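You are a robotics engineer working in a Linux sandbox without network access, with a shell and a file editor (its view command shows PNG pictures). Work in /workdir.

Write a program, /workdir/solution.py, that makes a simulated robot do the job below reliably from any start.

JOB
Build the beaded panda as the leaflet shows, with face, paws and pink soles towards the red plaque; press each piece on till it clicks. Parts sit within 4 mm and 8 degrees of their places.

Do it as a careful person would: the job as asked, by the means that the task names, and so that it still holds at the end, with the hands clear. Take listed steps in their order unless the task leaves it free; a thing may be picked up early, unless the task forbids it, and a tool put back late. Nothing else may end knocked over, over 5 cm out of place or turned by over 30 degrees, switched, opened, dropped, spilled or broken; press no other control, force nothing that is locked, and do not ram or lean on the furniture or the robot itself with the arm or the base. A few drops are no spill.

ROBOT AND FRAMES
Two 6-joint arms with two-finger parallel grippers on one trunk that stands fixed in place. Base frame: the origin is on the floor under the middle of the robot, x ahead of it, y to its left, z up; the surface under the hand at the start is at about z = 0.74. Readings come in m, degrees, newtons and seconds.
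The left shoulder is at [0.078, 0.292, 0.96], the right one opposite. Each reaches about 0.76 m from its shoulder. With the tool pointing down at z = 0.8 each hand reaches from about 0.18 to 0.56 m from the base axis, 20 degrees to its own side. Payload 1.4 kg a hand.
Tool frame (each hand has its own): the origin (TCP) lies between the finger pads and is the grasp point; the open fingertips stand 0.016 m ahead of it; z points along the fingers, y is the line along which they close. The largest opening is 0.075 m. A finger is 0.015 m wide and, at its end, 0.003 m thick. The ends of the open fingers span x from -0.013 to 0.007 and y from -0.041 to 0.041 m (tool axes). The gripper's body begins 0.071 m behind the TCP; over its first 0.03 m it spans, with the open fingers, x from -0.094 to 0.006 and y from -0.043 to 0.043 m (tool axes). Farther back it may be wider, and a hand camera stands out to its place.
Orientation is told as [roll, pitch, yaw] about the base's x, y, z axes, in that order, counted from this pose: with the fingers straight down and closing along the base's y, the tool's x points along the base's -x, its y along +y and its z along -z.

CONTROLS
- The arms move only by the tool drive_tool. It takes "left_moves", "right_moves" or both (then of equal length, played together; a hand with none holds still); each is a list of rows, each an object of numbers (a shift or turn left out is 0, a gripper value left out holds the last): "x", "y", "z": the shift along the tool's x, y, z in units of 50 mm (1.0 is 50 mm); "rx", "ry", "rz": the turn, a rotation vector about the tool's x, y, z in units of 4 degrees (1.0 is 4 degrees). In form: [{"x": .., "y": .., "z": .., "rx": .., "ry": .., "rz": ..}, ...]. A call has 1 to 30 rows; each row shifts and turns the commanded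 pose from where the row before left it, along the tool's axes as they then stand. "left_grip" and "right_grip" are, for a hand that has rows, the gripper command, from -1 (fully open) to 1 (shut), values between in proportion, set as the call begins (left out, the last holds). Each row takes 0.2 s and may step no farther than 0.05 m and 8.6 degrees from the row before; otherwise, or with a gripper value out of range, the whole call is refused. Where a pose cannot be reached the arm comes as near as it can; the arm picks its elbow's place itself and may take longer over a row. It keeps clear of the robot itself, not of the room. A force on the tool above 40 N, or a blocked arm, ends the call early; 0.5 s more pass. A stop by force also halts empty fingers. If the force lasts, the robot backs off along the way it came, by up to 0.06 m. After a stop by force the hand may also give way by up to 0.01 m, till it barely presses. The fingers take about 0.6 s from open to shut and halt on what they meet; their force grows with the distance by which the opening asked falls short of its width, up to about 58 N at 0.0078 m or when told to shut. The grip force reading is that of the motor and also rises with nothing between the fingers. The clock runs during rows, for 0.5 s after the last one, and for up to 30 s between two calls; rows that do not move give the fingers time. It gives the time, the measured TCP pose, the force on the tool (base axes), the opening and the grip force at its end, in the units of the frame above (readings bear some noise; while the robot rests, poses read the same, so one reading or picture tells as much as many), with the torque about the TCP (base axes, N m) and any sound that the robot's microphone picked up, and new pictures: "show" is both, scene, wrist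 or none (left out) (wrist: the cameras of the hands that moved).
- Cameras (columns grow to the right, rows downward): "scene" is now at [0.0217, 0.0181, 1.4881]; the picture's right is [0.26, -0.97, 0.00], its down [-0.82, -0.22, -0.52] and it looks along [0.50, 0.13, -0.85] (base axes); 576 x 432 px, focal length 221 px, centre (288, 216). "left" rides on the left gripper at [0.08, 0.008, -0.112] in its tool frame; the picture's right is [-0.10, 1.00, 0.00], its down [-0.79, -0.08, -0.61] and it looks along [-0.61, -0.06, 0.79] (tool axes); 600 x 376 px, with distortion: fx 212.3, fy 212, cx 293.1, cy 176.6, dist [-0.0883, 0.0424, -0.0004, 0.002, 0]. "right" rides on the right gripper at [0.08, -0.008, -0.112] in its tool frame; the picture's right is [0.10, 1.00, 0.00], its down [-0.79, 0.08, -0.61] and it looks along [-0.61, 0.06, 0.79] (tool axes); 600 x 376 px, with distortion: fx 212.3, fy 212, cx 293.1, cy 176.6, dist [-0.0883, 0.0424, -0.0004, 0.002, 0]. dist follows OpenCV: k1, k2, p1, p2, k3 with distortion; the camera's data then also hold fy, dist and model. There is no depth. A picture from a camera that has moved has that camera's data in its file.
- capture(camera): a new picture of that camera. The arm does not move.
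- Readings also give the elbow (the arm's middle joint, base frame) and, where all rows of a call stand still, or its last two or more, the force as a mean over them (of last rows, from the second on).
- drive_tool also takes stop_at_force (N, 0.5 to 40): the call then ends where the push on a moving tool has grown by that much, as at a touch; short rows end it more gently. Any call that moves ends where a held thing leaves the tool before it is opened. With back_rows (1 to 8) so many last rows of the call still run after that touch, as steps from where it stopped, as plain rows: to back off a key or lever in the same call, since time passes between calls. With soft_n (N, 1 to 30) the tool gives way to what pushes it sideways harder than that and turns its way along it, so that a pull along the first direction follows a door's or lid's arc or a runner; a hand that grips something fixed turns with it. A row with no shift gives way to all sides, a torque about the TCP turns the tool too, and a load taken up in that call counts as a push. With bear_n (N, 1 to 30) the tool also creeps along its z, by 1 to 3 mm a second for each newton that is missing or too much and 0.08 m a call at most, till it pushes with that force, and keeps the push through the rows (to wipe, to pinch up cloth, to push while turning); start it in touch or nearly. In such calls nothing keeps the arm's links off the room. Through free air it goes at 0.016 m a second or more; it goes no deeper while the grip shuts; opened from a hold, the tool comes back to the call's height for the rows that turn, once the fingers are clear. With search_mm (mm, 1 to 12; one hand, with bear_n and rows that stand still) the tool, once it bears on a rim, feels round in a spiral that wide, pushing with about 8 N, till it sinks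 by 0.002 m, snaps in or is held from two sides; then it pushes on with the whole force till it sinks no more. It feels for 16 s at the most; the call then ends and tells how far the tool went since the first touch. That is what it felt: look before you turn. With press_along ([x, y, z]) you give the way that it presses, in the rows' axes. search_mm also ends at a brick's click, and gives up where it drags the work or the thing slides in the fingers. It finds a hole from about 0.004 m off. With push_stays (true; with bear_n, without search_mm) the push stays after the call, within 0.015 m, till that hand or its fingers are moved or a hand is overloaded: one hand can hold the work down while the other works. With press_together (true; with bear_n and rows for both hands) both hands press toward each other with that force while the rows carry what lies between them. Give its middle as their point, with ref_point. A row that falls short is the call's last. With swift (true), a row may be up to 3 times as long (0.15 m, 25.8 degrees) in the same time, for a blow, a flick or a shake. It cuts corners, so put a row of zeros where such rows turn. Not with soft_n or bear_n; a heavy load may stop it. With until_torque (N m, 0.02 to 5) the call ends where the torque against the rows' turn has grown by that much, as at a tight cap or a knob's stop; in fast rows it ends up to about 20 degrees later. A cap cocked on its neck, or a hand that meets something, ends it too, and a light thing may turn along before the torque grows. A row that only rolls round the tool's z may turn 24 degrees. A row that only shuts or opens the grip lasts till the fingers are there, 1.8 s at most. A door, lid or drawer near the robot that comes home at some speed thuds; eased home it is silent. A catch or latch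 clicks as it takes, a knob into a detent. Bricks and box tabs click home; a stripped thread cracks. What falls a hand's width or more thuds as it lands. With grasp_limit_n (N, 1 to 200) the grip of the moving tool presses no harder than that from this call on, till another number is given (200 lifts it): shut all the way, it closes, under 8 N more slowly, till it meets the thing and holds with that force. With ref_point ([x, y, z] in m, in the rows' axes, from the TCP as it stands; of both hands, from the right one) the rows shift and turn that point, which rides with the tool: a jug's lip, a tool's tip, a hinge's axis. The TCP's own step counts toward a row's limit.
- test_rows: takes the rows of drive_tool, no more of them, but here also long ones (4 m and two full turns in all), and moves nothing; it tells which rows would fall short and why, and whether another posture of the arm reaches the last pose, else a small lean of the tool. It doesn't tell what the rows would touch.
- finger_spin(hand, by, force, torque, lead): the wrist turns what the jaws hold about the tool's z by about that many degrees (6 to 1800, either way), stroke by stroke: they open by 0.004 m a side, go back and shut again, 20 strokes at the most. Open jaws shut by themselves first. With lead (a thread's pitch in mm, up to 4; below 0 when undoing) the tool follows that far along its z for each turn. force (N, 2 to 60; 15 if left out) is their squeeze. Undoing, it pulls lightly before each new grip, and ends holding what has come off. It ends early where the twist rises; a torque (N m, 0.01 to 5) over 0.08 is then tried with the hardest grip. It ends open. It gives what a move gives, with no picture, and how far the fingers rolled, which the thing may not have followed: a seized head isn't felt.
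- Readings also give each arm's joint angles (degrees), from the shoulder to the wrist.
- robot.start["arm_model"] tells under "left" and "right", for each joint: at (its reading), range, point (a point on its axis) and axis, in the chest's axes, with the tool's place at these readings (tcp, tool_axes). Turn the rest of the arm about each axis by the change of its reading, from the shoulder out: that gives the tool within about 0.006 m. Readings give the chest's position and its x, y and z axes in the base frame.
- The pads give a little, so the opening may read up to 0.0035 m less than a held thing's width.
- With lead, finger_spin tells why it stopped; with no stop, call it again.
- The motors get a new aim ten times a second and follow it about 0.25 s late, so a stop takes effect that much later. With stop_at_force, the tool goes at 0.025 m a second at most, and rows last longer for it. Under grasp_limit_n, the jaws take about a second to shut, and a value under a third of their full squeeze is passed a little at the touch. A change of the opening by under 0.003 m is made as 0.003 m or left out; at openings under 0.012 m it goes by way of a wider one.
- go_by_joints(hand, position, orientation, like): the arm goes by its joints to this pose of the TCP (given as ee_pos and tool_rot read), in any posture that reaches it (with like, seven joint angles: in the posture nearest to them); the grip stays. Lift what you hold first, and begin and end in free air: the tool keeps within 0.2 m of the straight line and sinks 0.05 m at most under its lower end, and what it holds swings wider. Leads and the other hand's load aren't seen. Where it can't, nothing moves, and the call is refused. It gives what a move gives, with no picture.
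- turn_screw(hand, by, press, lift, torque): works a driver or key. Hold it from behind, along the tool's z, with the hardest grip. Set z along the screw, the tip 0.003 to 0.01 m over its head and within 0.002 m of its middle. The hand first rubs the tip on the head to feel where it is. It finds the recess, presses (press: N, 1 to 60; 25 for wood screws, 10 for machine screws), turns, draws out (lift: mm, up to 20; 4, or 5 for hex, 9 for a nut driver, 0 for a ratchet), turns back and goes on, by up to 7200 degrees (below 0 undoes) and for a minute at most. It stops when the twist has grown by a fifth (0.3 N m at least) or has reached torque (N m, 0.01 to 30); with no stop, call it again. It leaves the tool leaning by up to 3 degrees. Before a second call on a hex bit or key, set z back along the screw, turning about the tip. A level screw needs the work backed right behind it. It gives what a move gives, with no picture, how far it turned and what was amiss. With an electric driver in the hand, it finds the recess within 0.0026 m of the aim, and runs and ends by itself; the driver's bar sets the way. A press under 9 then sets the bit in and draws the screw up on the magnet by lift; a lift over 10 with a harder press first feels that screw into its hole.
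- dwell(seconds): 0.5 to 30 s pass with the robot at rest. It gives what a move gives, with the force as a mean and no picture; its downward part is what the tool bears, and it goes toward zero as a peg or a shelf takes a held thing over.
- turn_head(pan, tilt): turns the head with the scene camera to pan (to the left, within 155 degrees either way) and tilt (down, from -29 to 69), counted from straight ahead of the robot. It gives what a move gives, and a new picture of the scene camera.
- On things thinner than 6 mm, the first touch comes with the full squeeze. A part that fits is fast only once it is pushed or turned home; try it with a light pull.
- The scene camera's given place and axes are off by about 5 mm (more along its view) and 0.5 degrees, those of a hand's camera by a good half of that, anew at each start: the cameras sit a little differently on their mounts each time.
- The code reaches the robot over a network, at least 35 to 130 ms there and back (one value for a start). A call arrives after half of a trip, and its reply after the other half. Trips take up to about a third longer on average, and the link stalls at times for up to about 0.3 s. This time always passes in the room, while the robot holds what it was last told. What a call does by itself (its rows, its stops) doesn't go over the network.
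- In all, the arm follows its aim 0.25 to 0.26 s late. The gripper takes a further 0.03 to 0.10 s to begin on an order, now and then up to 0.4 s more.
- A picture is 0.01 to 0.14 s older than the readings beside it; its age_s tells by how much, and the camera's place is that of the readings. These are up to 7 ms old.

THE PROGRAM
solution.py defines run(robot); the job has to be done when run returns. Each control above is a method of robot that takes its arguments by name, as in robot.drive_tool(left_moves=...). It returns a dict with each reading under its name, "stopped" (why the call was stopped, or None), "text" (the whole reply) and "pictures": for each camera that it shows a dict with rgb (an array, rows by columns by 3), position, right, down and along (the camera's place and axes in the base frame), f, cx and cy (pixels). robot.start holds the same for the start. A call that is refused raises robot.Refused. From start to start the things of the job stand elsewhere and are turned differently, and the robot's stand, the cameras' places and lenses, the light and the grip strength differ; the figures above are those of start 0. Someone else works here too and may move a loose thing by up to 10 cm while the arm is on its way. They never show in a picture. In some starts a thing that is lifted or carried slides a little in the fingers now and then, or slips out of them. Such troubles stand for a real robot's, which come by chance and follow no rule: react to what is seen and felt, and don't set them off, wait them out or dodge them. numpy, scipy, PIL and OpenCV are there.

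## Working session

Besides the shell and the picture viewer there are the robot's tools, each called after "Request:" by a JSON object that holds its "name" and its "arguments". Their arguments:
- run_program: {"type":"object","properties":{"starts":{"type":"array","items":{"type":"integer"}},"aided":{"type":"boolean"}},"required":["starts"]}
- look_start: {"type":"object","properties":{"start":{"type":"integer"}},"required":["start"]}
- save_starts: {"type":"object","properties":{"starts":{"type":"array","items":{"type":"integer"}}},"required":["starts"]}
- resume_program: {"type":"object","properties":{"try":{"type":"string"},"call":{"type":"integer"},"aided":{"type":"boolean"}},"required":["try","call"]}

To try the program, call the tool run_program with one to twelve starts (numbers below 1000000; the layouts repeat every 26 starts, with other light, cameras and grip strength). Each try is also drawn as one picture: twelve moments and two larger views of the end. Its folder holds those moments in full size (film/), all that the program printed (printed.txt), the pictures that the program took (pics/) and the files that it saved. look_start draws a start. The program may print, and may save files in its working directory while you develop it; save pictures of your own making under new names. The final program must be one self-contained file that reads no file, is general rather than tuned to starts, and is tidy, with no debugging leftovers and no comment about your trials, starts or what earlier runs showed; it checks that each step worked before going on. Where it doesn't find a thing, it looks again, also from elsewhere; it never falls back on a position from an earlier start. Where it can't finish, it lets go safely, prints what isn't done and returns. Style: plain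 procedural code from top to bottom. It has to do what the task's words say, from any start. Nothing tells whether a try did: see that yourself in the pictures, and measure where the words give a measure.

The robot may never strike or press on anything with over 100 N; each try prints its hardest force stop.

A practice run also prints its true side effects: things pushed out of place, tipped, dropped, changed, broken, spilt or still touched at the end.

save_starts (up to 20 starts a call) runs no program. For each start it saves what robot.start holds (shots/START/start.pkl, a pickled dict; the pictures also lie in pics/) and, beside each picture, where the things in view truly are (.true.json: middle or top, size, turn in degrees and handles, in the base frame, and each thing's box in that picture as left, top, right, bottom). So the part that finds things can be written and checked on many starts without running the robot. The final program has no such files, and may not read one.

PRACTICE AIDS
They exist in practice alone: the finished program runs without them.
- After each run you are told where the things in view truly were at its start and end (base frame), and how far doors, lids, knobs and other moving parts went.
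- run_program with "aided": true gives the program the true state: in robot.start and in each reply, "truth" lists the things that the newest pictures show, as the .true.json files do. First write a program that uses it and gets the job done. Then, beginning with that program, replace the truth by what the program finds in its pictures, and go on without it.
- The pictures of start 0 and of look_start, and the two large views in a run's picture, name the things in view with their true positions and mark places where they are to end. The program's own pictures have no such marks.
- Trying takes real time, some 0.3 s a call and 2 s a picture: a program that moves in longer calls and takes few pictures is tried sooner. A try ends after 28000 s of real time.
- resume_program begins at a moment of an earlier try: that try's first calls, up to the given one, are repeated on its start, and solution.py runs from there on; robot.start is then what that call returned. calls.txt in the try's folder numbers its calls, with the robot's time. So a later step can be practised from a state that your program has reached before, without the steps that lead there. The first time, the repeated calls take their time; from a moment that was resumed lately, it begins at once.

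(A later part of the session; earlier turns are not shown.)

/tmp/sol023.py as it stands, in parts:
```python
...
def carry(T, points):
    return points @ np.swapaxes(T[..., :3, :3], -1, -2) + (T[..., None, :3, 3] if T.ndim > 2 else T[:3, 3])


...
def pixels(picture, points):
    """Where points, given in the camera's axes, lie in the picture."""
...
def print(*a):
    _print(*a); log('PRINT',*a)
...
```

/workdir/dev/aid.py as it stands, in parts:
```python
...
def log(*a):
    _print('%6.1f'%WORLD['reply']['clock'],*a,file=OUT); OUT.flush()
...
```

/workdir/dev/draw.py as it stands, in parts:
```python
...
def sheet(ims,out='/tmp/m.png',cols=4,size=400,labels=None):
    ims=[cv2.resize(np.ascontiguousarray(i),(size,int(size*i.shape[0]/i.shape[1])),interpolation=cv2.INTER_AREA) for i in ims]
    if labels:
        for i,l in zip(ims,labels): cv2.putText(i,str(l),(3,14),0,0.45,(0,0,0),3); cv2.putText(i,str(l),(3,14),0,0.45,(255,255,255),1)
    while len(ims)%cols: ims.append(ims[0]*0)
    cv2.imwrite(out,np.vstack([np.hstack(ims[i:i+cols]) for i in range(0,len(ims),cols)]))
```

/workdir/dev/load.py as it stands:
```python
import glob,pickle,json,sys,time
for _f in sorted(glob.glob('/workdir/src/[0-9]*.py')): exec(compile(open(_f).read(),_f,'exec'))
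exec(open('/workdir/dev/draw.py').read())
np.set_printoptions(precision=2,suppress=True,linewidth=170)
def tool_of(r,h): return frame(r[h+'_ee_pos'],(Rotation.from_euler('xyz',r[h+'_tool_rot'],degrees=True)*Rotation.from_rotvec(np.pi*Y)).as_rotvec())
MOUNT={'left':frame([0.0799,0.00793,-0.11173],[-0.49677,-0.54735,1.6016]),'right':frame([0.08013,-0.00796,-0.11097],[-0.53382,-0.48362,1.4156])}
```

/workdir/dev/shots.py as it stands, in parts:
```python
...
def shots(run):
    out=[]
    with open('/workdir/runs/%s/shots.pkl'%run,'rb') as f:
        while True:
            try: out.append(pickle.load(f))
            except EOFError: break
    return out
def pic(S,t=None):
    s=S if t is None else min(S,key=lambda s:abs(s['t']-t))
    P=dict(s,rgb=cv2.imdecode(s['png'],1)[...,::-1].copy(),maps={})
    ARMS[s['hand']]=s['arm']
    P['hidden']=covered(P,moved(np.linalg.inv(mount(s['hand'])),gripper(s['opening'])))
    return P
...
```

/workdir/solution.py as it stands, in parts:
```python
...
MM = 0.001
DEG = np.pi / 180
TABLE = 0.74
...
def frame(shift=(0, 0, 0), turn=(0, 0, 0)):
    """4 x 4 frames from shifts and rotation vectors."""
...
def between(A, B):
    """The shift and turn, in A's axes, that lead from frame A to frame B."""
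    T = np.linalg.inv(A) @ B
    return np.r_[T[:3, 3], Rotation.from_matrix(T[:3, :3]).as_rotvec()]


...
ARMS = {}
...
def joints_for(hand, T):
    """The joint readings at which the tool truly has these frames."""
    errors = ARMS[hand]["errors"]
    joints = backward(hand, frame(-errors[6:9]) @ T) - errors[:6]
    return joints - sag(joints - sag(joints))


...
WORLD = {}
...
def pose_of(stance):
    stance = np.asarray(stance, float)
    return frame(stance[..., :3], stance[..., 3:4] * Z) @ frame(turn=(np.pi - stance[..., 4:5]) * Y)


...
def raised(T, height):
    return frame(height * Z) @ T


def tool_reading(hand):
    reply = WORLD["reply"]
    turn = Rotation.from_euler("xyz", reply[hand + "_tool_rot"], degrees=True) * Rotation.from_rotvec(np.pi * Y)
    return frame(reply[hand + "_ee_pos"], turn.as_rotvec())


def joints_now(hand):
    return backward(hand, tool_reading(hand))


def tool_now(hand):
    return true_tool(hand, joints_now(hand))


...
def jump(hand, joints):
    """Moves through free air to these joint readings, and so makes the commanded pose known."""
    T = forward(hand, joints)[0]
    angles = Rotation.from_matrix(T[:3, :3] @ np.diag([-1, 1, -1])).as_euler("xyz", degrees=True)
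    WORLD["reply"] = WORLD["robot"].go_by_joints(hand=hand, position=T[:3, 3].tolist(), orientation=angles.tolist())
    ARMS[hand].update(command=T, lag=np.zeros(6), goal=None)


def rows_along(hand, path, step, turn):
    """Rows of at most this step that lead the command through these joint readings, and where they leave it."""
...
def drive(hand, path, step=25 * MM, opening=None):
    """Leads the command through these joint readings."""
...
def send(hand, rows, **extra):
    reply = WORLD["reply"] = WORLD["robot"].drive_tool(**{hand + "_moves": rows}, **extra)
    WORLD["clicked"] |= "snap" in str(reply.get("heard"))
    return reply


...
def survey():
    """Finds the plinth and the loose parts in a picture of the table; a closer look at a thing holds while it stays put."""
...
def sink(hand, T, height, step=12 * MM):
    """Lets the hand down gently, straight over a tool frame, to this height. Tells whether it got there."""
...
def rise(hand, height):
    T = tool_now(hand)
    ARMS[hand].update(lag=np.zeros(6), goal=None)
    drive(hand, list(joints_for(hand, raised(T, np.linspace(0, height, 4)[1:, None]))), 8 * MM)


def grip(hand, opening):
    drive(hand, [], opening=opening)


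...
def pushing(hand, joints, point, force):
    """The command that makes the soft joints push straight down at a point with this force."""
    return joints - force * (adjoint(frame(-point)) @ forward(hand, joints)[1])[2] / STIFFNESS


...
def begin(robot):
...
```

```bash
cd /workdir; cat src/40_*.py; cat dev/aid.py dev/ed.py dev/shots.py
```

```text
# ---------------------------------------------------------------- calibration and tracking
# An arm's errors are 15 numbers: six joint offsets, a shift of its base, and the shift and turn of its camera.
# A track joins the views that one hand took of one thing, and estimates the thing's frame and these errors.

ARMS = {}
PLAY = np.array([0.1, 0.05, 0.05, 0.1, 0.1, 0.1]) * DEG


def spread_of(shift, rise, lean, yaw):
    return np.diag(np.square([shift * MM, shift * MM, rise * MM, lean * DEG, lean * DEG, yaw * DEG]))


def first_errors(hand):
    """What is known of an arm's errors beforehand: its base is set so that the tool is about right over the table."""
    T, screws = forward(hand, backward(hand, frame((0.35, 0.7 * SHOULDER[hand][1], 0.85), np.pi * Y)))
    mix = np.eye(15)
    mix[6:9, :6] = -(adjoint(frame(-T[:3, 3])) @ screws)[:3]
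    size = np.r_[np.array([0.7, 0.7, 0.7, 4, 1, 1]) * DEG, np.array([8, 8, 5, 2, 2, 2.5]) * MM, [0.3 * DEG] * 3]
    return {"errors": np.zeros(15), "spread": mix @ np.diag(size ** 2) @ mix.T}


def sag(joints):
    """How far the shoulder and the wrist give under the arm's weight."""
    shoulder, wrist = 0.65 * (np.sin(joints[..., 1]) - 0.7), -0.7 * np.sin(joints[..., 1:4].sum(-1))
    return np.stack([shoulder, wrist], -1) @ np.eye(6)[[1, 3]] * DEG


def true_tool(hand, joints):
    errors = ARMS[hand]["errors"]
    return frame(errors[6:9]) @ forward(hand, joints + errors[:6] + sag(joints))[0]


def joints_for(hand, T):
    """The joint readings at which the tool truly has these frames."""
    errors = ARMS[hand]["errors"]
    joints = backward(hand, frame(-errors[6:9]) @ T) - errors[:6]
    return joints - sag(joints - sag(joints))


def mount(hand):
    return ARMS[hand]["mount"] @ nudge(ARMS[hand]["errors"][9:])


def new_track(hand, shape, pose, spread, spots=PLAIN):
    arm = ARMS[hand]
    prior = np.zeros((21, 21))
    prior[:15, :15], prior[15:, 15:] = arm["spread"], spread
    return {"hand": hand, "shape": shape, "spots": spots, "views": [], "first": (arm["errors"], pose, np.linalg.inv(prior)),
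            "errors": arm["errors"], "pose": pose, "spread": prior}


def expect(track, joints):
    """The tracked thing's frame in the camera's axes, how it changes with the unknowns, and its scatter."""
    errors = track["errors"]
    T, screws = forward(track["hand"], joints + errors[:6] + sag(joints))
    base = frame(errors[6:9])
    camera = base @ T @ ARMS[track["hand"]]["mount"] @ nudge(errors[9:])
    moves = np.c_[adjoint(base) @ screws, np.eye(6)[:, :3], adjoint(camera)]
    change = np.c_[-adjoint(np.linalg.inv(track["pose"])) @ moves, np.eye(6)]
    scatter = (change[:, :6] * PLAY ** 2) @ change[:, :6].T + spread_of(0.15, 0.15, 0.03, 0.03)
    return np.linalg.inv(camera) @ track["pose"], change, scatter


def solve(track):
    """Fits the thing's frame and the arm's errors to all views; a view that disagrees with the rest counts less."""
    first_errors_, first_pose, trust = track["first"]
    for turn in range(5):
        known = trust.copy()
        pull = -trust @ np.r_[track["errors"] - first_errors_, between(first_pose, track["pose"])]
        for view in track["views"]:
            T, change, scatter = expect(track, view["joints"])
            whiten = np.linalg.inv(np.linalg.cholesky(np.eye(6) + view["rows"] @ scatter @ view["rows"].T))
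            rows = whiten @ view["rows"] @ change
            misses = whiten @ (view["values"] - view["rows"] @ between(view["frame"], T))
            view["strain"] = misses @ misses
            weight = 1 / (1 + view["strain"] / 25) if turn > 1 else 1
            known += weight * rows.T @ rows
            pull += weight * rows.T @ misses
        step = np.linalg.solve(known, pull)
        track["errors"], track["pose"] = track["errors"] + step[:15], track["pose"] @ nudge(step[15:])
    track["spread"] = np.linalg.inv(known)


def observe(track, picture, found=None):
    """Fits the tracked thing in a picture, from where the track expects it or from a frame where it was found."""
    T, change, scatter = expect(track, picture["joints"])
    spread = 2 * (change @ track["spread"] @ change.T + scatter)
    if found is not None:
        T, spread = np.linalg.inv(picture["camera"]) @ found, spread_of(2, 2, 0, 5) + np.diag(np.diag(spread) * [0, 0, 1, 1, 1, 0])
    hiding = moved(np.linalg.inv(mount(track["hand"])), gripper(picture["opening"]) + picture["load"])
    return dict(fit_view(picture, track["shape"], T, spread, hiding, track["spots"]), joints=picture["joints"])


def anchored(track, view):
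    """The thing's frame for moves near the pose of this view, which cancels what the arm's model misses there."""
    T, _, scatter = expect(track, view["joints"])
    rows, misses = view["rows"], view["values"] - view["rows"] @ between(view["frame"], T)
    step = scatter @ rows.T @ np.linalg.solve(rows @ scatter @ rows.T + np.eye(6), misses)
    return true_tool(track["hand"], view["joints"]) @ mount(track["hand"]) @ T @ nudge(step)


def learn(track):
    ARMS[track["hand"]].update(errors=track["errors"], spread=track["spread"][:15, :15])


def learn_mount(hand, pictures):
    """Finds from the fingers in these pictures how the camera sits on the hand."""
    arm = ARMS[hand]
    nominal, turn = np.linalg.inv(arm["mount"]), adjoint(arm["mount"])
    found = []
    for picture in pictures:
        roots = moved(nominal, fingers(picture["opening"], FINGER_ROOT) + PALM)
        view = fit_view(picture, fingers(picture["opening"]), nominal, turn @ arm["spread"][9:, 9:] @ turn.T, roots)
        if view["match"] > 0.6:
            found.append(between(arm["mount"], np.linalg.inv(view["frame"])))
    if found:
        at_tips = np.linalg.inv(turn)
        arm["errors"] = np.r_[arm["errors"][:9], np.median(found, 0)]
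        arm["spread"][9:, 9:] = at_tips @ spread_of(0.4, 0.5, 0.3, 0.3) @ at_tips.T
    return bool(found)


import pickle,time,traceback
np.set_printoptions(precision=1,suppress=True,linewidth=190)
OUT=open('out.txt','w')
def log(*a):
    _print('%6.1f'%WORLD['reply']['clock'],*a,file=OUT); OUT.flush()
_print=print
def print(*a):
    _print(*a); log('PRINT',*a)
NAME={'panda body':'body','panda shoulder yoke':'yoke','panda head':'head','panda ear':'ear','panda foot':'foot','panda tail':'tail','bamboo stalk':'stalk','bamboo sprig':'sprig','panda plinth':'plinth'}
OFF={'yoke':(0,8.5),'head':(0,2.3),'sprig':(-6.5,0)}
def true_pose(t): return frame([*t['centre'][:2],t['foot_top_z'][0]],t['yaw']*DEG*Z)@frame(np.r_[OFF.get(NAME[t['name']],(0,0)),0]*MM)
def truth_near(name,T):
    c=[t for t in WORLD['reply'].get('truth',[]) if NAME.get(t['name'])==name]
    if not c: return ''
    t=min(c,key=lambda t:apart(true_pose(t),T)); P=true_pose(t); sym=SYMMETRY.get(name,1)
    return 'TRUE-est %s yaw %.1f tilt %s'%((P[:3,3]-T[:3,3])*1e3,((yaw_of(P)-yaw_of(T))/DEG+sym/2)%sym-sym/2,t['tilt'])
def show(T): return '%s yaw %.1f'%(T[:3,3]*1e3,yaw_of(T)/DEG)
def wrapped(name,after=None,before=None):
    f=globals()[name]
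    def g(*a,**k):
        if before: before(*a,**k)
        r=f(*a,**k)
        if after: after(r,*a,**k)
        return r
    globals()[name]=g
VERBOSE=0.02
FINE=False
def _sent(r,hand,rows,**k):
    ex=[l for l in r['text'].split('\n') if not any(l.startswith(k) for k in ('left_','right_','chest','head','left joints','right joints','clock','pictures'))]
    if ex: log('   send',hand,len(rows),ex,'F',r[hand+'_ft_force'],'w',r[hand+'_grip_width'])
wrapped('send',_sent)
def _pic(): return max([int(f[:3]) for f in __import__('os').listdir('pics')],default=0) if __import__('os').path.isdir('pics') else 0
wrapped('survey',lambda r:log('survey base',show(WORLD['base_seen']),' '.join('%s%s(%d,%d)%.2f'%(t['name'],'!'*t['known'],*t['pose'][:2,3]*1e3,max(t['scores'].values())) for t in WORLD['things'])))
wrapped('calibrate',lambda r,h:log('calibrated',h,ARMS[h]['errors'][:6]/DEG,ARMS[h]['errors'][6:12]*1e3,ARMS[h]['errors'][12:]/DEG))
wrapped('locate_part',lambda tr,h,t:log('located',h,t['name'],show(tr['pose']),'doubt',doubt_of(tr)/np.repeat([MM,DEG],3),[(round(float(v['match']),2),round(v['strain'])) for v in tr['views']],truth_near(t['name'],tr['pose'])))
wrapped('locate_base',lambda r,h,*a:log('base',h,show(r[0]['pose']),len(r[1]),[(round(float(v['match']),2),round(v['strain'])) for v in r[0]['views']],truth_near('plinth',r[0]['pose'])))
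wrapped('plan_move',lambda p,t,*a:log('plan',t['name'],p['hand'],'%.1f'%p['cost'],p['place'],'grasp',stance_of(p['grasp'])[3:]/DEG,show(p['target'])))
wrapped('update',lambda T,tr,pic,what:log('   update',what,show(T),'vs track',(T[:3,3]-tr['pose'][:3,3])*1e3,'match %.2f n %d strain %.0f'%(tr['views'][-1]['match'],tr['views'][-1]['points'],tr['views'][-1]['strain']),truth_near(what,T)))
def _load(v,h,pic,sz):
    H=ARMS[h]['held']; d=between(H['frame'],v['frame']); R=(mount(h)@H['frame'])[:3,:3]
    log('   load',H['name'],'w %.1f'%(pic['opening']*1e3),'shift(tool)',R@d[:3]*1e3,'turn(tool)',R@d[3:]/DEG,'match %.2f n %d'%(v['match'],v['points']),truth_near(H['name'],pic['camera']@v['frame']))
wrapped('fit_load',_load)
wrapped('sink',lambda r,h,T,z,*a:log('   sink to %.1f'%(z*1e3),r,'off',(tool_now(h)[:3,3]-T[:3,3])*1e3,'F',WORLD['reply'][h+'_ft_force']))
_press=press
def press(hand,point,forces):
    T0=tool_now(hand); d=drive
    def dd(*a,**k):
        d(*a,**k); log('      press moved',(tool_now(hand)[:3,3]-T0[:3,3])*1e3,between(T0,tool_now(hand))[3:]/DEG,'part z %.1f'%(((tool_now(hand)@mount(hand)@ARMS[hand]['held']['frame'])[2,3]-point[2])*1e3 if ARMS[hand]['held'] else 0),'F',WORLD['reply'][hand+'_ft_force'],WORLD['clicked'])
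    globals()['drive']=dd
    try: return _press(hand,point,forces)
    finally: globals()['drive']=d
wrapped('put_down',lambda r,h,p:log('put down',show(p)))
wrapped('press_on',lambda r,h,tr,p:log('PRESSED ON',show(p)))
wrapped('plan_shift',lambda p,*a:p and log('shift',p['hand'],stance_of(p['grasp'])[3:]/DEG,show(p['way'][-1])))
wrapped('same_beads',lambda r,*a:r or log('   beads differ'))
SHOTS=open('shots.pkl','wb')
def _shot(P,h):
    pickle.dump(dict({k:v for k,v in P.items() if k not in ('rgb','hidden','maps')},hand=h,t=WORLD['reply']['clock'],png=cv2.imencode('.png',P['rgb'][...,::-1])[1],truth=WORLD['reply'].get('truth'),
        arm=dict(ARMS[h],held=ARMS[h]['held'] and dict(ARMS[h]['held'],picture=None)),base=WORLD['base']),SHOTS); SHOTS.flush()
wrapped('snapshot',_shot)
_run=run
def run(robot):
    try: _run(robot)
    except Exception:
        log(traceback.format_exc()); raise
def sub(f,old,new,cnt=1):
    f='/workdir/src/'+[g for g in __import__('os').listdir('/workdir/src') if g.startswith(f)][0] if f[0].isdigit() else f
    s=open(f).read(); assert old in s,(f,old); open(f,'w').write(s.replace(old,new) if cnt==0 else s.replace(old,new,cnt))
def cut(f,a,b,new):
    f='/workdir/src/'+[g for g in __import__('os').listdir('/workdir/src') if g.startswith(f)][0] if f[0].isdigit() else f
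    s=open(f).read(); i=s.index(a); j=s.index(b,i) if b else len(s); open(f,'w').write(s[:i]+new+s[j:])
exec(open('/workdir/dev/load.py').read())
NAME={'panda body':'body','panda shoulder yoke':'yoke','panda head':'head','panda ear':'ear','panda foot':'foot','panda tail':'tail','bamboo stalk':'stalk','bamboo sprig':'sprig','panda plinth':'plinth'}
def shots(run):
    out=[]
    with open('/workdir/runs/%s/shots.pkl'%run,'rb') as f:
        while True:
            try: out.append(pickle.load(f))
            except EOFError: break
    return out
def pic(S,t=None):
    s=S if t is None else min(S,key=lambda s:abs(s['t']-t))
    P=dict(s,rgb=cv2.imdecode(s['png'],1)[...,::-1].copy(),maps={})
    ARMS[s['hand']]=s['arm']
    P['hidden']=covered(P,moved(np.linalg.inv(mount(s['hand'])),gripper(s['opening'])))
    return P
def overlay(P,shapes,box=None,k=3):
    im=cv2.resize(P['rgb'],None,fx=k,fy=k,interpolation=cv2.INTER_CUBIC)
    for shape,col in shapes:
        pts=outline(P,shape,[])[0]
        for u,v in pixels(P,pts): cv2.circle(im,(int((u+.5)*k),int((v+.5)*k)),1,col,-1)
    if box: im=im[box[1]*k:box[3]*k,box[0]*k:box[2]*k]
    return im
def scenes(run):
    return sorted(glob.glob('/workdir/runs/%s/pics/*scene.png'%run),key=lambda f:int(f.split('/')[-1].split('_')[0]))
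def scene(f):
    j=json.load(open(f[:-4]+'.json')); P=dict(j,rgb=cv2.imread(f)[...,::-1].copy())
    return P
def built_upto(n):
    b=list(PLINTH)
    for name,p in [(n_,p) for n_,ps in STEPS for p in ps][:n]: b=b+moved(frame(np.array(p)*MM),SHAPES[name])
    return b
```

```bash
cd /workdir; cat dev/e3.py; cat dev/load.py; python - <<'E'
import pickle
T=pickle.load(open('dev/toppled.pkl','rb'))
for t in T:
    s=t['shots'][0]
    print(t['run'],t['name'],t['c'],[(k['name'],k['tilt'],k['yaw'],k['centre'],k['size']) for k in s['truth'] if k['tilt']>5 and t['name'] in k['name']])
E
ls runs | tail -30 | tr '\n' ' '
```

```text
import os
START=int(os.getcwd().split('start')[-1])
def truth_of(name,xy):
    r=WORLD['robot'].capture(camera='scene'); c=[t for t in r['truth']+WORLD['reply'].get('truth',[]) if NAME.get(t['name'])==name]
    return min(c,key=lambda t:np.hypot(t['centre'][0]-xy[0],t['centre'][1]-xy[1])) if c else None
def tn(name,T):
    c=[t for t in WORLD['reply'].get('truth',[]) if NAME.get(t['name'])==name]
    return min(c,key=lambda t:apart(true_pose(t),T)) if c else None
def yoke_test():
    clear_hands(); thing=likeliest('yoke'); hand=ready('right' if START==0 else 'left')
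    hd=6 if START in (19,8) else 18
    combos_=[(t,dy,dz) for dz in (0,-3) for dy in (0,3) for t in ((0,10,20,30) if hd==6 else (10,20,30,40))]
    for t,dy,dz in combos_:
        try:
            thing=likeliest('yoke'); 
            grasp=frame(np.array([0,dy,dz])*MM)@grasps('yoke')[hd,(t+30)//10]
            if not np.isfinite(effort(hand,(thing['pose']@grasp)[None],0.069,chart(thing),0 if dz else 1)).all(): log('Y skip',t); continue
            track=locate_part(hand,thing); part=track['pose']
            hover_over(hand,part@grasp,0.069)
            for height in (16*MM,0):
                part=update(track,snapshot(hand),'yoke'); sink(hand,part@grasp,height)
            settle(hand,part@grasp); snapshot(hand); A=tn('yoke',part); off=(tool_now(hand)-part@grasp)[:3,3]*1e3; F=WORLD['reply'][hand+'_ft_force']; T0=tool_now(hand)
            grip(hand,0); P0=snapshot(hand); B=tn('yoke',part); T1=tool_now(hand)
            d=between(true_pose(A),true_pose(B))
            sits=np.linalg.inv(tool_now(hand))@part
            held=ARMS[hand]['held']={'name':'yoke','frame':np.linalg.inv(mount(hand))@sits,'opening':opening_now(hand),'picture':P0}
            rise(hand,20*MM); P1=snapshot(hand); C=tn('yoke',part); T2=tool_now(hand)
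            log('Y hd',hd*15,'tilt',t,'dy',dy,'dz',dz,'off',off,'F',F,'w %.1f'%(P0['opening']*1e3),'closing moved',d[:3]*1e3,'yaw %.0f'%(d[5]/DEG),'tilt',B['tilt'],'tool moved',(T1-T0)[:3,3]*1e3,'lifted: tilt',C['tilt'],'z',round((C['centre'][2]-B['centre'][2]-(T2-T1)[2,3])*1e3,1),'same',same_beads(held,P1),'w %.1f'%(P1['opening']*1e3))
            sink(hand,T1,-6*MM,3*MM); WORLD['clicked']=False; _press(hand,part[:3,3],[10,20,28]); P2=snapshot(hand); log('Y    pressed: same',same_beads(held,P2),'w %.1f'%(P2['opening']*1e3),'tilt',tn('yoke',part)['tilt'])
            let_go(hand); thing['pose']=upright(part)
        except Trouble as e:
            log('Y trouble',e); ARMS[hand]['held']=None; clear_hands()
def drop_test(names):
    for k,name in enumerate(names):
        for rep in range(3):
            try:
                clear_hands(); thing=likeliest(name)
                if thing is None: break
                picks={h:pick_effort(h,name,part_frame(thing),chart(thing))+grasp_cost(name) for h in HANDS}
                hand=ready(min(HANDS,key=lambda h:picks[h].min()+1.5*(not ARMS[h]['calibrated'])))
                track=locate_part(hand,thing)
                if thing['name']!=name: continue
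                c=pick_effort(hand,name,part_frame(thing),chart(thing))+grasp_cost(name)
                if not np.isfinite(c.min()): break
                pick_up(hand,thing,track,grasps(name).reshape(-1,4,4)[np.argmin(c)])
                pose=resting_place(hand); h=(30,60,110)[rep]*MM; T=holding_at(hand,pose)
                hover_over(hand,T); sink(hand,T,h,30*MM)
                ARMS[hand]['held']=None; grip(hand,OPEN); WORLD['robot'].dwell(seconds=4); park(hand)
                t=truth_of(name,pose[:2,3]); log('DROP',name,h,t and (t['tilt'],t['centre'],'dist %.0f'%(1e3*np.hypot(*(t['centre'][:2]-pose[:2,3])))))
                if t is None: break
                if t['tilt']>5:
                    survey()
                    if t['centre'][2]<0.7: break
                    c=np.array(t['centre']); hand=ready(nearest_hand(frame(c)))
                    r=0.06 if name=='stalk' else 0.025
                    WORLD['things'].append(dict(name='body',pose=standing(*c[:2]),seen=standing(*c[:2]),known=False,misses=9,scores={'body':0})); update_maps()
                    tr=new_track(hand,moved(frame(-GRIPS[name][0]*MM*Z*(name!='stalk')*0),SHAPES['tail']),standing(*c[:2]),spread_of(6,6,10,10))
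                    for v in range(5):
                        P=look(tr,0.19 if name=='stalk' else 0.13); tr['views'].append({'joints':P['joints']}); log('TOPPLED',name,t['centre'])
                    break
            except Trouble as e: print(e)
def run(robot):
    try:
        begin(robot)
        if START in (0,17,19,8): yoke_test()
        else:
            names=['ear','tail','foot','yoke','sprig','head','body','stalk']
            if START in (2,3,4,5):
                for name,places in STEPS[6:]:
                    for _ in range(4):
                        try:
                            clear_hands()
                            if arrange_base([(name,places)]) and add_part(name,places): break
                        except Trouble as e: print(e)
                names=['head','body','ear','tail','foot']
            else: names=names[START%4*2:]+names[:START%4*2]; names=names[:6]
            drop_test(names)
        clear_hands()
    except Exception: log(traceback.format_exc())
import glob,pickle,json,sys,time
for _f in sorted(glob.glob('/workdir/src/[0-9]*.py')): exec(compile(open(_f).read(),_f,'exec'))
exec(open('/workdir/dev/draw.py').read())
np.set_printoptions(precision=2,suppress=True,linewidth=170)
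def tool_of(r,h): return frame(r[h+'_ee_pos'],(Rotation.from_euler('xyz',r[h+'_tool_rot'],degrees=True)*Rotation.from_rotvec(np.pi*Y)).as_rotvec())
MOUNT={'left':frame([0.0799,0.00793,-0.11173],[-0.49677,-0.54735,1.6016]),'right':frame([0.08013,-0.00796,-0.11097],[-0.53382,-0.48362,1.4156])}
022_start2 body [ 0.373 -0.078  0.772] [('panda body', 48, -29.0, [0.373, -0.078, 0.772], [0.056, 0.056, 0.058])]
022_start4 head [ 0.337 -0.047  0.762] [('panda head', 120, 63.0, [0.337, -0.047, 0.762], [0.054, 0.053, 0.05])]
022_start5 head [ 0.538 -0.201  0.758] [('panda head', 124, 130.0, [0.538, -0.201, 0.758], [0.054, 0.053, 0.05])]
022_start12 tail [0.423 0.137 0.749] [('panda tail', 79, -84.0, [0.423, 0.137, 0.749], [0.02, 0.02, 0.019])]
022_start12 sprig [ 0.567 -0.185  0.747] [('bamboo sprig', 120, -22.0, [0.567, -0.185, 0.747], [0.045, 0.051, 0.026])]
022_start12 head [ 0.589 -0.154  0.761] [('panda head', 125, -112.0, [0.589, -0.154, 0.761], [0.054, 0.053, 0.05])]
022_start14 sprig [0.386 0.071 0.747] [('bamboo sprig', 120, -89.0, [0.386, 0.071, 0.747], [0.045, 0.051, 0.026])]
022_start14 head [0.651 0.091 0.757] [('panda head', 128, 36.0, [0.651, 0.091, 0.757], [0.054, 0.053, 0.05])]
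022_start14 stalk [0.336 0.076 0.746] [('bamboo stalk', 90, -160.0, [0.336, 0.076, 0.746], [0.012, 0.012, 0.124])]
022_start15 stalk [0.402 0.005 0.746] [('bamboo stalk', 90, -117.0, [0.402, 0.005, 0.746], [0.012, 0.012, 0.124])]
022_start15 tail [0.424 0.109 0.749] [('panda tail', 111, -8.0, [0.424, 0.109, 0.749], [0.02, 0.02, 0.019])]
021_start17 021_start19 021_start8 022_start0 022_start12 022_start13 022_start14 022_start15 022_start17 022_start19 022_start2 022_start3 022_start4 022_start5 022_start8 023_start26 023_start27 023_start28 023_start29 023_start30 023_start31 023_start32 023_start33 023_start34 023_start35 023_start36 023_start37 024_start27 025_start28 026_start26 
```

```bash
cd /workdir; cat dev/draw.py; cat > /tmp/v1.py <<'E'
exec(open('dev/shots.py').read())
T=pickle.load(open('dev/toppled.pkl','rb'))
ims=[];labels=[]
for k in (0,1,2,3,10,4):
    t=T[k]
    for s in t['shots'][:5]:
        P=pic(s); c=carry(np.linalg.inv(P['camera']),np.array(t['c'])); u,v=pixels(P,c); r=int(P['f']*(0.04 if t['name']!='tail' else 0.02)/c[2])
        im=cv2.getRectSubPix(P['rgb'],(2*r,2*r),(float(u),float(v)))
        ims.append(cv2.resize(im,(230,230),interpolation=cv2.INTER_CUBIC)); labels.append(t['name'])
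sheet(ims,5,(230,230),labels)
E
OMP_NUM_THREADS=1 python /tmp/v1.py
```

```text
def draw_fit(picture,shape,T,others=(),reach=3,scale=3,pad=25,full=False):
    pts,out,col=outline(picture,moved(T,shape),others)
    im=picture['rgb'][...,::-1]
    im=cv2.resize((255*(im/255.)**0.75).astype(np.uint8),None,fx=scale,fy=scale,interpolation=cv2.INTER_CUBIC)
    allp=pixels(picture,carry(T,np.vstack([p for p,c in shape])))
    if len(pts):
        e,n,ok=find_edges(picture,pts,out,col,reach)
        for a,b,o in zip(pixels(picture,pts),e,ok):
            cv2.circle(im,tuple(np.round((a+.5)*scale-.5).astype(int)),1,(255,255,0),-1)
            cv2.circle(im,tuple(np.round((b+.5)*scale-.5).astype(int)),1,(0,255,0) if o else (0,0,255),-1)
    if full: return im[::-1,::-1]
    c=(allp.min(0)+allp.max(0))/2; h=(allp.max(0)-allp.min(0)).max()/2+pad
    return cv2.getRectSubPix(im,(int(2*h*scale),)*2,tuple(map(float,(c*scale).clip(0,[im.shape[1],im.shape[0]]))))[::-1,::-1]
def sheet(ims,out='/tmp/m.png',cols=4,size=400,labels=None):
    ims=[cv2.resize(np.ascontiguousarray(i),(size,int(size*i.shape[0]/i.shape[1])),interpolation=cv2.INTER_AREA) for i in ims]
    if labels:
        for i,l in zip(ims,labels): cv2.putText(i,str(l),(3,14),0,0.45,(0,0,0),3); cv2.putText(i,str(l),(3,14),0,0.45,(255,255,255),1)
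    while len(ims)%cols: ims.append(ims[0]*0)
    cv2.imwrite(out,np.vstack([np.hstack(ims[i:i+cols]) for i in range(0,len(ims),cols)]))Traceback (most recent call last):
  File "/tmp/v1.py", line 10, in <module>
    sheet(ims,5,(230,230),labels)
    ~~~~~^^^^^^^^^^^^^^^^^^^^^^^^
  File "<string>", line 15, in sheet
TypeError: unsupported operand type(s) for /: 'list' and 'int'
```

View /tmp/m.png

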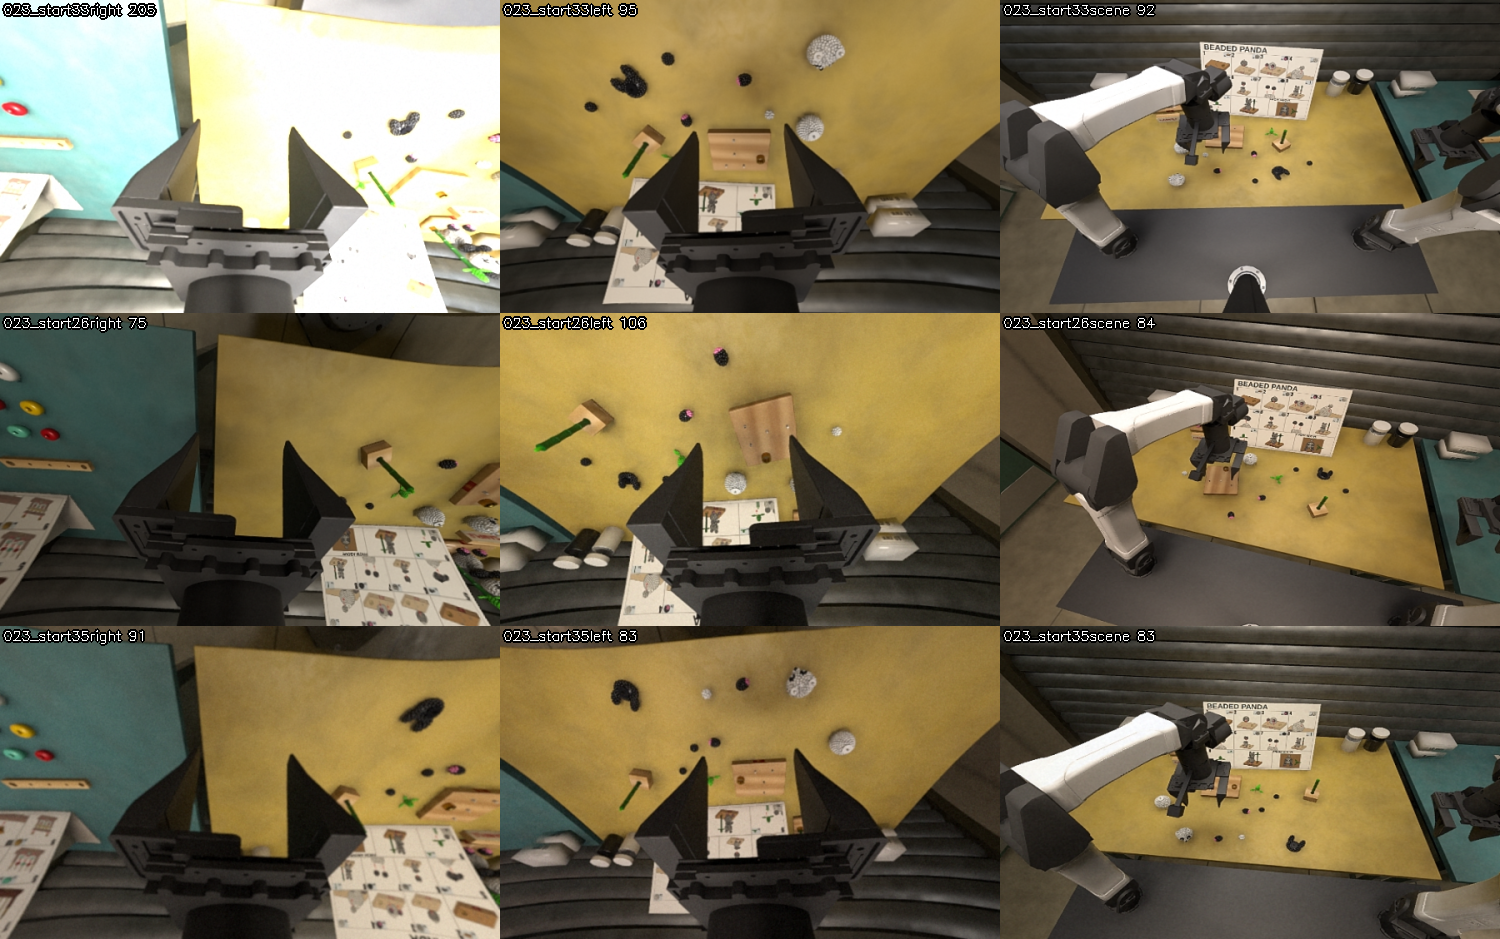

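```bash
cd /workdir; sed -i 's/sheet(ims,5,(230,230),labels)/sheet([i[...,::-1] for i in ims],cols=5,size=230,labels=labels)/' /tmp/v1.py; OMP_NUM_THREADS=1 python /tmp/v1.py
```

```text
(no output)
```

View /tmp/m.png

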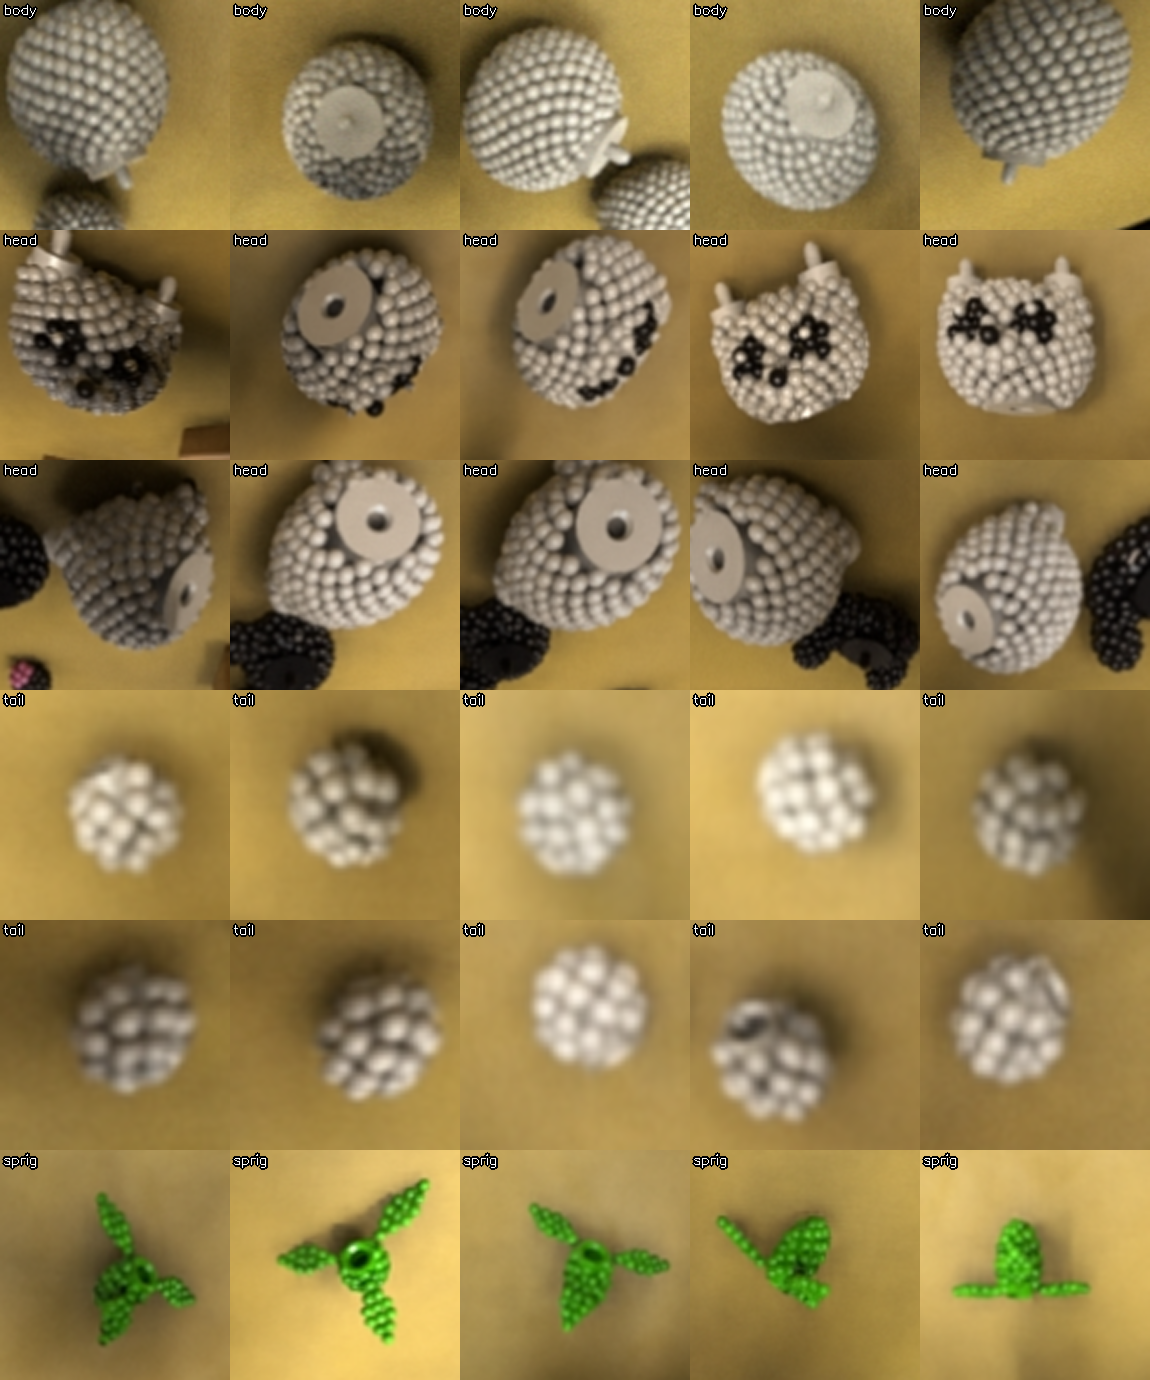

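```bash
cd /workdir; cat dev/e4.py; grep -n -B12 -A8 "fell short" runs/023_start29/out.txt | cut -c1-260 | head -60
```

```text
def brief(r,h):
    return (r[h+'_ee_pos'],r[h+'_tool_rot'],r[h+'_ft_force'],[l for l in r['text'].split('\n') if not l.startswith(('left_','right_','left j','right j','chest','head','clock'))])
def run(robot):
    begin(robot); survey(); h='right'
    for x,y,tilt in ((0.62,-0.29,40),(0.40,-0.29,10)):
      for mode in ('steps','bear','one'):
        T=pose_of([x,y,TABLE+0.012,0,tilt*DEG])
        jump(h,joints_for(h,raised(T,0.06))); grip(h,0)
        sink(h,T,15*MM); sink(h,T,-25*MM,3*MM); j=joints_now(h); pt=tool_now(h)[:3,3]; T0=tool_reading(h)
        log(mode,x,'touch',*brief(WORLD['reply'],h))
        try:
            if mode=='steps':
                for F in [5,10,14,16,18,20,22,24,26,28,30,32,34]:
                    drive(h,[pushing(h,j,pt,F)],8*MM); d=between(tool_reading(h),ARMS[h]['command'])
                    log('  F',F,'off %.0f mm %.1f deg'%(np.linalg.norm(d[:3])*1e3,np.linalg.norm(d[3:])/DEG),(backward(h,ARMS[h]['command'])-joints_now(h))/DEG,WORLD['reply'][h+'_ft_force'])
            elif mode=='one':
                drive(h,[pushing(h,j,pt,F) for F in (10,20,32)],8*MM); log('  one',*brief(WORLD['reply'],h))
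            else:
                drive(h,[pushing(h,j,pt,12)],8*MM)
                for n in (20,25,30,30):
                    r=send(h,[{}]*8,bear_n=n,press_along=(tool_reading(h)[:3,:3].T@-Z).tolist()); log('  bear',n,*brief(r,h))
                r=send(h,[{}]*3); log('  still',*brief(r,h))
                drive(h,[j],15*MM); log('  back',*brief(WORLD['reply'],h))
        except Trouble as e: log('  trouble',F if mode=='steps' else '',e,*brief(WORLD['reply'],h))
        try: drive(h,[j],15*MM); rise(h,0.05)
        except Trouble as e: log(e)
        log('  risen',*brief(WORLD['reply'],h),'cmd',ARMS[h]['command'][:3,3]*1e3)
66- 355.7    update foot [352.7 -71.2 742.1] yaw 146.6 vs track [ 0.9 -0.3  0.5] match 0.76 n 34 strain 2 TRUE-est [-2.7  3.2 -2.1] yaw -0.6 tilt 0
67- 357.7    sink to 0.0 True off [ 0.4 -1.3  0.4] F [0.2, 0.5, 0.1]
68- 366.1    load foot w 22.2 shift(tool) [-1.1 -0.1  0. ] turn(tool) [-0.4  0.1 -0.7] match 1.00 n 17 TRUE-est [-2.8  4.4 -4.1] yaw -1.2 tilt 1
69- 374.3    update plinth [409.7 110.8 741.4] yaw -74.5 vs track [ 1.  -0.2  1. ] match 0.80 n 163 strain 4 TRUE-est [-3.7 -1.8 -1.4] yaw -1.5 tilt 0
70- 378.5    sink to 18.0 True off [-1.6  1.4 16.5] F [0.7, -0.2, 0.6]
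71- 379.3    update plinth [409.1 109.7 741.2] yaw -74.6 vs track [ 0.3 -1.1  0.7] match 0.76 n 160 strain 2 TRUE-est [-3.1 -0.7 -1.2] yaw -1.4 tilt 0
72- 380.2    sink to 12.0 True off [ 1.1  0.1 13. ] F [-0.2, 0.5, -0.4]
73- 386.5    sink to -2.0 True off [ 2.  -0.6 -0. ] F [0.6, 0.4, 3.8]
74- 387.5       press moved [-0.8 -0.1 -0.4] [-0.1  0.3  0.1] part z -0.4 F [0.2, -0.2, 4.4] False
75- 389.1       press moved [-3.7 -0.8 -2.5] [ 0.   1.  -0.1] part z -2.5 F [1.5, -0.8, 11.8] False
76- 390.4       press moved [-5.1 -1.  -4.6] [ 0.   1.6 -0.3] part z -4.7 F [1.3, 0.4, 13.4] False
77- 391.4    send left 3 ["left hand out of reach, approached as far as the arm can: row 2 (row 2: the arm would meet the robot's body; short by 0.007 m and 1.0 degrees)"] F [2.6, -1.7, 16.0] w 0.0222
78: 391.4 PRINT a move fell short
79- 400.3 survey base [364.3 128.5 740. ] yaw -93.0 head(239,228)0.76 yoke(490,-26)0.67 sprig(351,-146)0.75 stalk(451,-124)0.57 tail(314,274)0.79 ear(227,-138)0.60 ear(571,101)0.51 head(648,-170)0.25
80- 413.8    send left 7 ['stops so far: 1, the hardest at 40 N', 'stopped in row 7 (left hand): the force on the tool passed its limit at 40 N (the readings are from after the stop); the commanded pose is now the measured one'] F [0.3, -1.8, 0.1] w 0.0222
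81- 413.8 PRINT stopped in row 7 (left hand): the force on the tool passed its limit at 40 N (the readings are from after the stop); the commanded pose is now the measured one
82- 420.5    send left 30 ['stops so far: 1, the hardest at 40 N'] F [1.3, 0.8, -0.1] w 0.0222
83- 422.7    send left 8 ['stops so far: 1, the hardest at 40 N'] F [-0.5, -0.2, -1.2] w 0.0222
84- 422.7 survey base [301.7  46.7 740. ] yaw -96.0 head(239,228)0.75 yoke(489,-26)0.67 sprig(351,-146)0.74 tail(314,273)0.81 stalk(452,-124)0.57 ear(227,-138)0.59 ear(571,101)0.49 head(648,-170)0.26 tail(621,369)0.25
85- 432.3    send left 29 ['stops so far: 1, the hardest at 40 N'] F [-2.5, 1.7, 0.0] w 0.0222
86- 433.3    send left 2 ['stops so far: 1, the hardest at 40 N'] F [-0.6, 0.5, 0.3] w 0.0222
```

```bash
cd /workdir; cat > dev/e6.py <<'E'

def brief(r,h):
    return (r[h+'_ee_pos'],r[h+'_tool_rot'],r[h+'_ft_force'],r['clock'],[l for l in r['text'].split('\n') if not l.startswith(('left_','right_','left j','right j','chest','head','clock','stops so'))])
def run(robot):
    begin(robot); survey(); h='right'
    for x,y,tilt,hd in ((0.62,-0.29,40,0),(0.40,-0.29,10,0),(0.27,-0.22,10,60)):
        T=pose_of([x,y,TABLE+0.012,hd*DEG,tilt*DEG])
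        jump(h,joints_for(h,raised(T,0.06))); grip(h,0)
        sink(h,T,15*MM); sink(h,T,-25*MM,3*MM); j=joints_now(h); pt=tool_now(h)[:3,3]
        log('touch',x,*brief(WORLD['reply'],h))
        for F in (12,18,24,30,34):
            down,ARMS[h]['command']=rows_along(h,[pushing(h,j,pt,f) for f in (F/2,F)],18*MM,8*DEG)
            d=between(tool_reading(h),ARMS[h]['command'])
            up,ARMS[h]['command']=rows_along(h,[pushing(h,j,pt,f) for f in (F/2,4)],40*MM,8*DEG)
            rows=down+[{}]*3+up
            log('F',F,len(down),len(up),'off %.0f'%(np.linalg.norm(d[:3])*1e3))
            if len(rows)>30: break
            r=send(h,rows); log('   ',*brief(r,h))
            if r['stopped']: ARMS[h]['command']=tool_reading(h); break
        try:
            drive(h,[pushing(h,j,pt,12)],15*MM); log(' at 12',*brief(WORLD['reply'],h))
        except Trouble as e: log(e)
        try:
            jump(h,joints_now(h)); log(' jump',*brief(WORLD['reply'],h))
        except robot.Refused as e: log('refused',e)
        rise(h,0.03); log(' risen',*brief(WORLD['reply'],h),'cmd',ARMS[h]['command'][:3,3]*1e3)
        for k in range(2):
            jump(h,joints_now(h)); log(' jump air',*brief(WORLD['reply'],h))
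    # two hands head-on
    for hand,s in (('left',1),('right',-1)):
        T=pose_of([0.4,s*0.06,0.92,-s*80*DEG,70*DEG])@frame(turn=(s>0)*90*DEG*Z)
        try: jump(hand,joints_for(hand,T)); log('pose',hand,joints_now(hand)/DEG)
        except Exception as e: log('refused',e)
    log(robot.test_rows(right_moves=[{'z':0.2}]*14)['text'])
E
cat src/*.py dev/aid.py dev/e6.py > solution.py
```

```text
(no output)
```

Request:
{"name": "run_program", "arguments": {"starts": [26], "aided": true}}

```text
start 26: the program ran to its end; ended at 99 s after 71 calls; force stops 0; side effects: none; picture: runs/027_start26/film.png
truly, at the start (base frame, m): panda plinth middle [0.444, 0.237, 0.757], turned 14.0 degrees; panda body middle [0.576, 0.165, 0.769], turned -11.0 degrees; panda shoulder yoke middle [0.575, -0.123, 0.753], turned 78.0 degrees; panda head middle [0.59, 0.33, 0.765], turned -121.0 degrees; panda ear middle [0.574, -0.017, 0.749], turned -149.0 degrees; panda foot middle [0.399, 0.076, 0.751], turned -150.0 degrees; panda ear middle [0.509, -0.204, 0.749], turned 151.0 degrees; panda foot middle [0.3, 0.157, 0.751], turned -66.0 degrees; panda tail middle [0.444, 0.385, 0.749], turned -59.0 degrees; bamboo stalk middle [0.393, -0.114, 0.808], turned -60.0 degrees; bamboo sprig middle [0.502, 0.038, 0.753], turned -152.0 degrees; stalk holder middle [0.393, -0.114, 0.755], turned -60.0 degrees; sample sign middle [0.665, 0.398, 0.757], turned -84.0 degrees
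truly, at the end (base frame, m): panda plinth middle [0.444, 0.237, 0.757], turned 14.0 degrees; panda body middle [0.576, 0.165, 0.769], turned -11.0 degrees; panda shoulder yoke middle [0.575, -0.123, 0.753], turned 78.0 degrees; panda head middle [0.59, 0.33, 0.765], turned -121.0 degrees; panda ear middle [0.574, -0.017, 0.749], turned -149.0 degrees; panda foot middle [0.399, 0.076, 0.751], turned -150.0 degrees; panda ear middle [0.509, -0.204, 0.749], turned 151.0 degrees; panda foot middle [0.3, 0.157, 0.751], turned -66.0 degrees; panda tail middle [0.444, 0.385, 0.749], turned -59.0 degrees; bamboo stalk middle [0.393, -0.114, 0.808], turned -60.0 degrees; bamboo sprig middle [0.502, 0.038, 0.753], turned -152.0 degrees; stalk holder middle [0.393, -0.114, 0.755], turned -60.0 degrees; leaflet middle [0.767, 0.072, 0.873], turned -86.0 degrees
```

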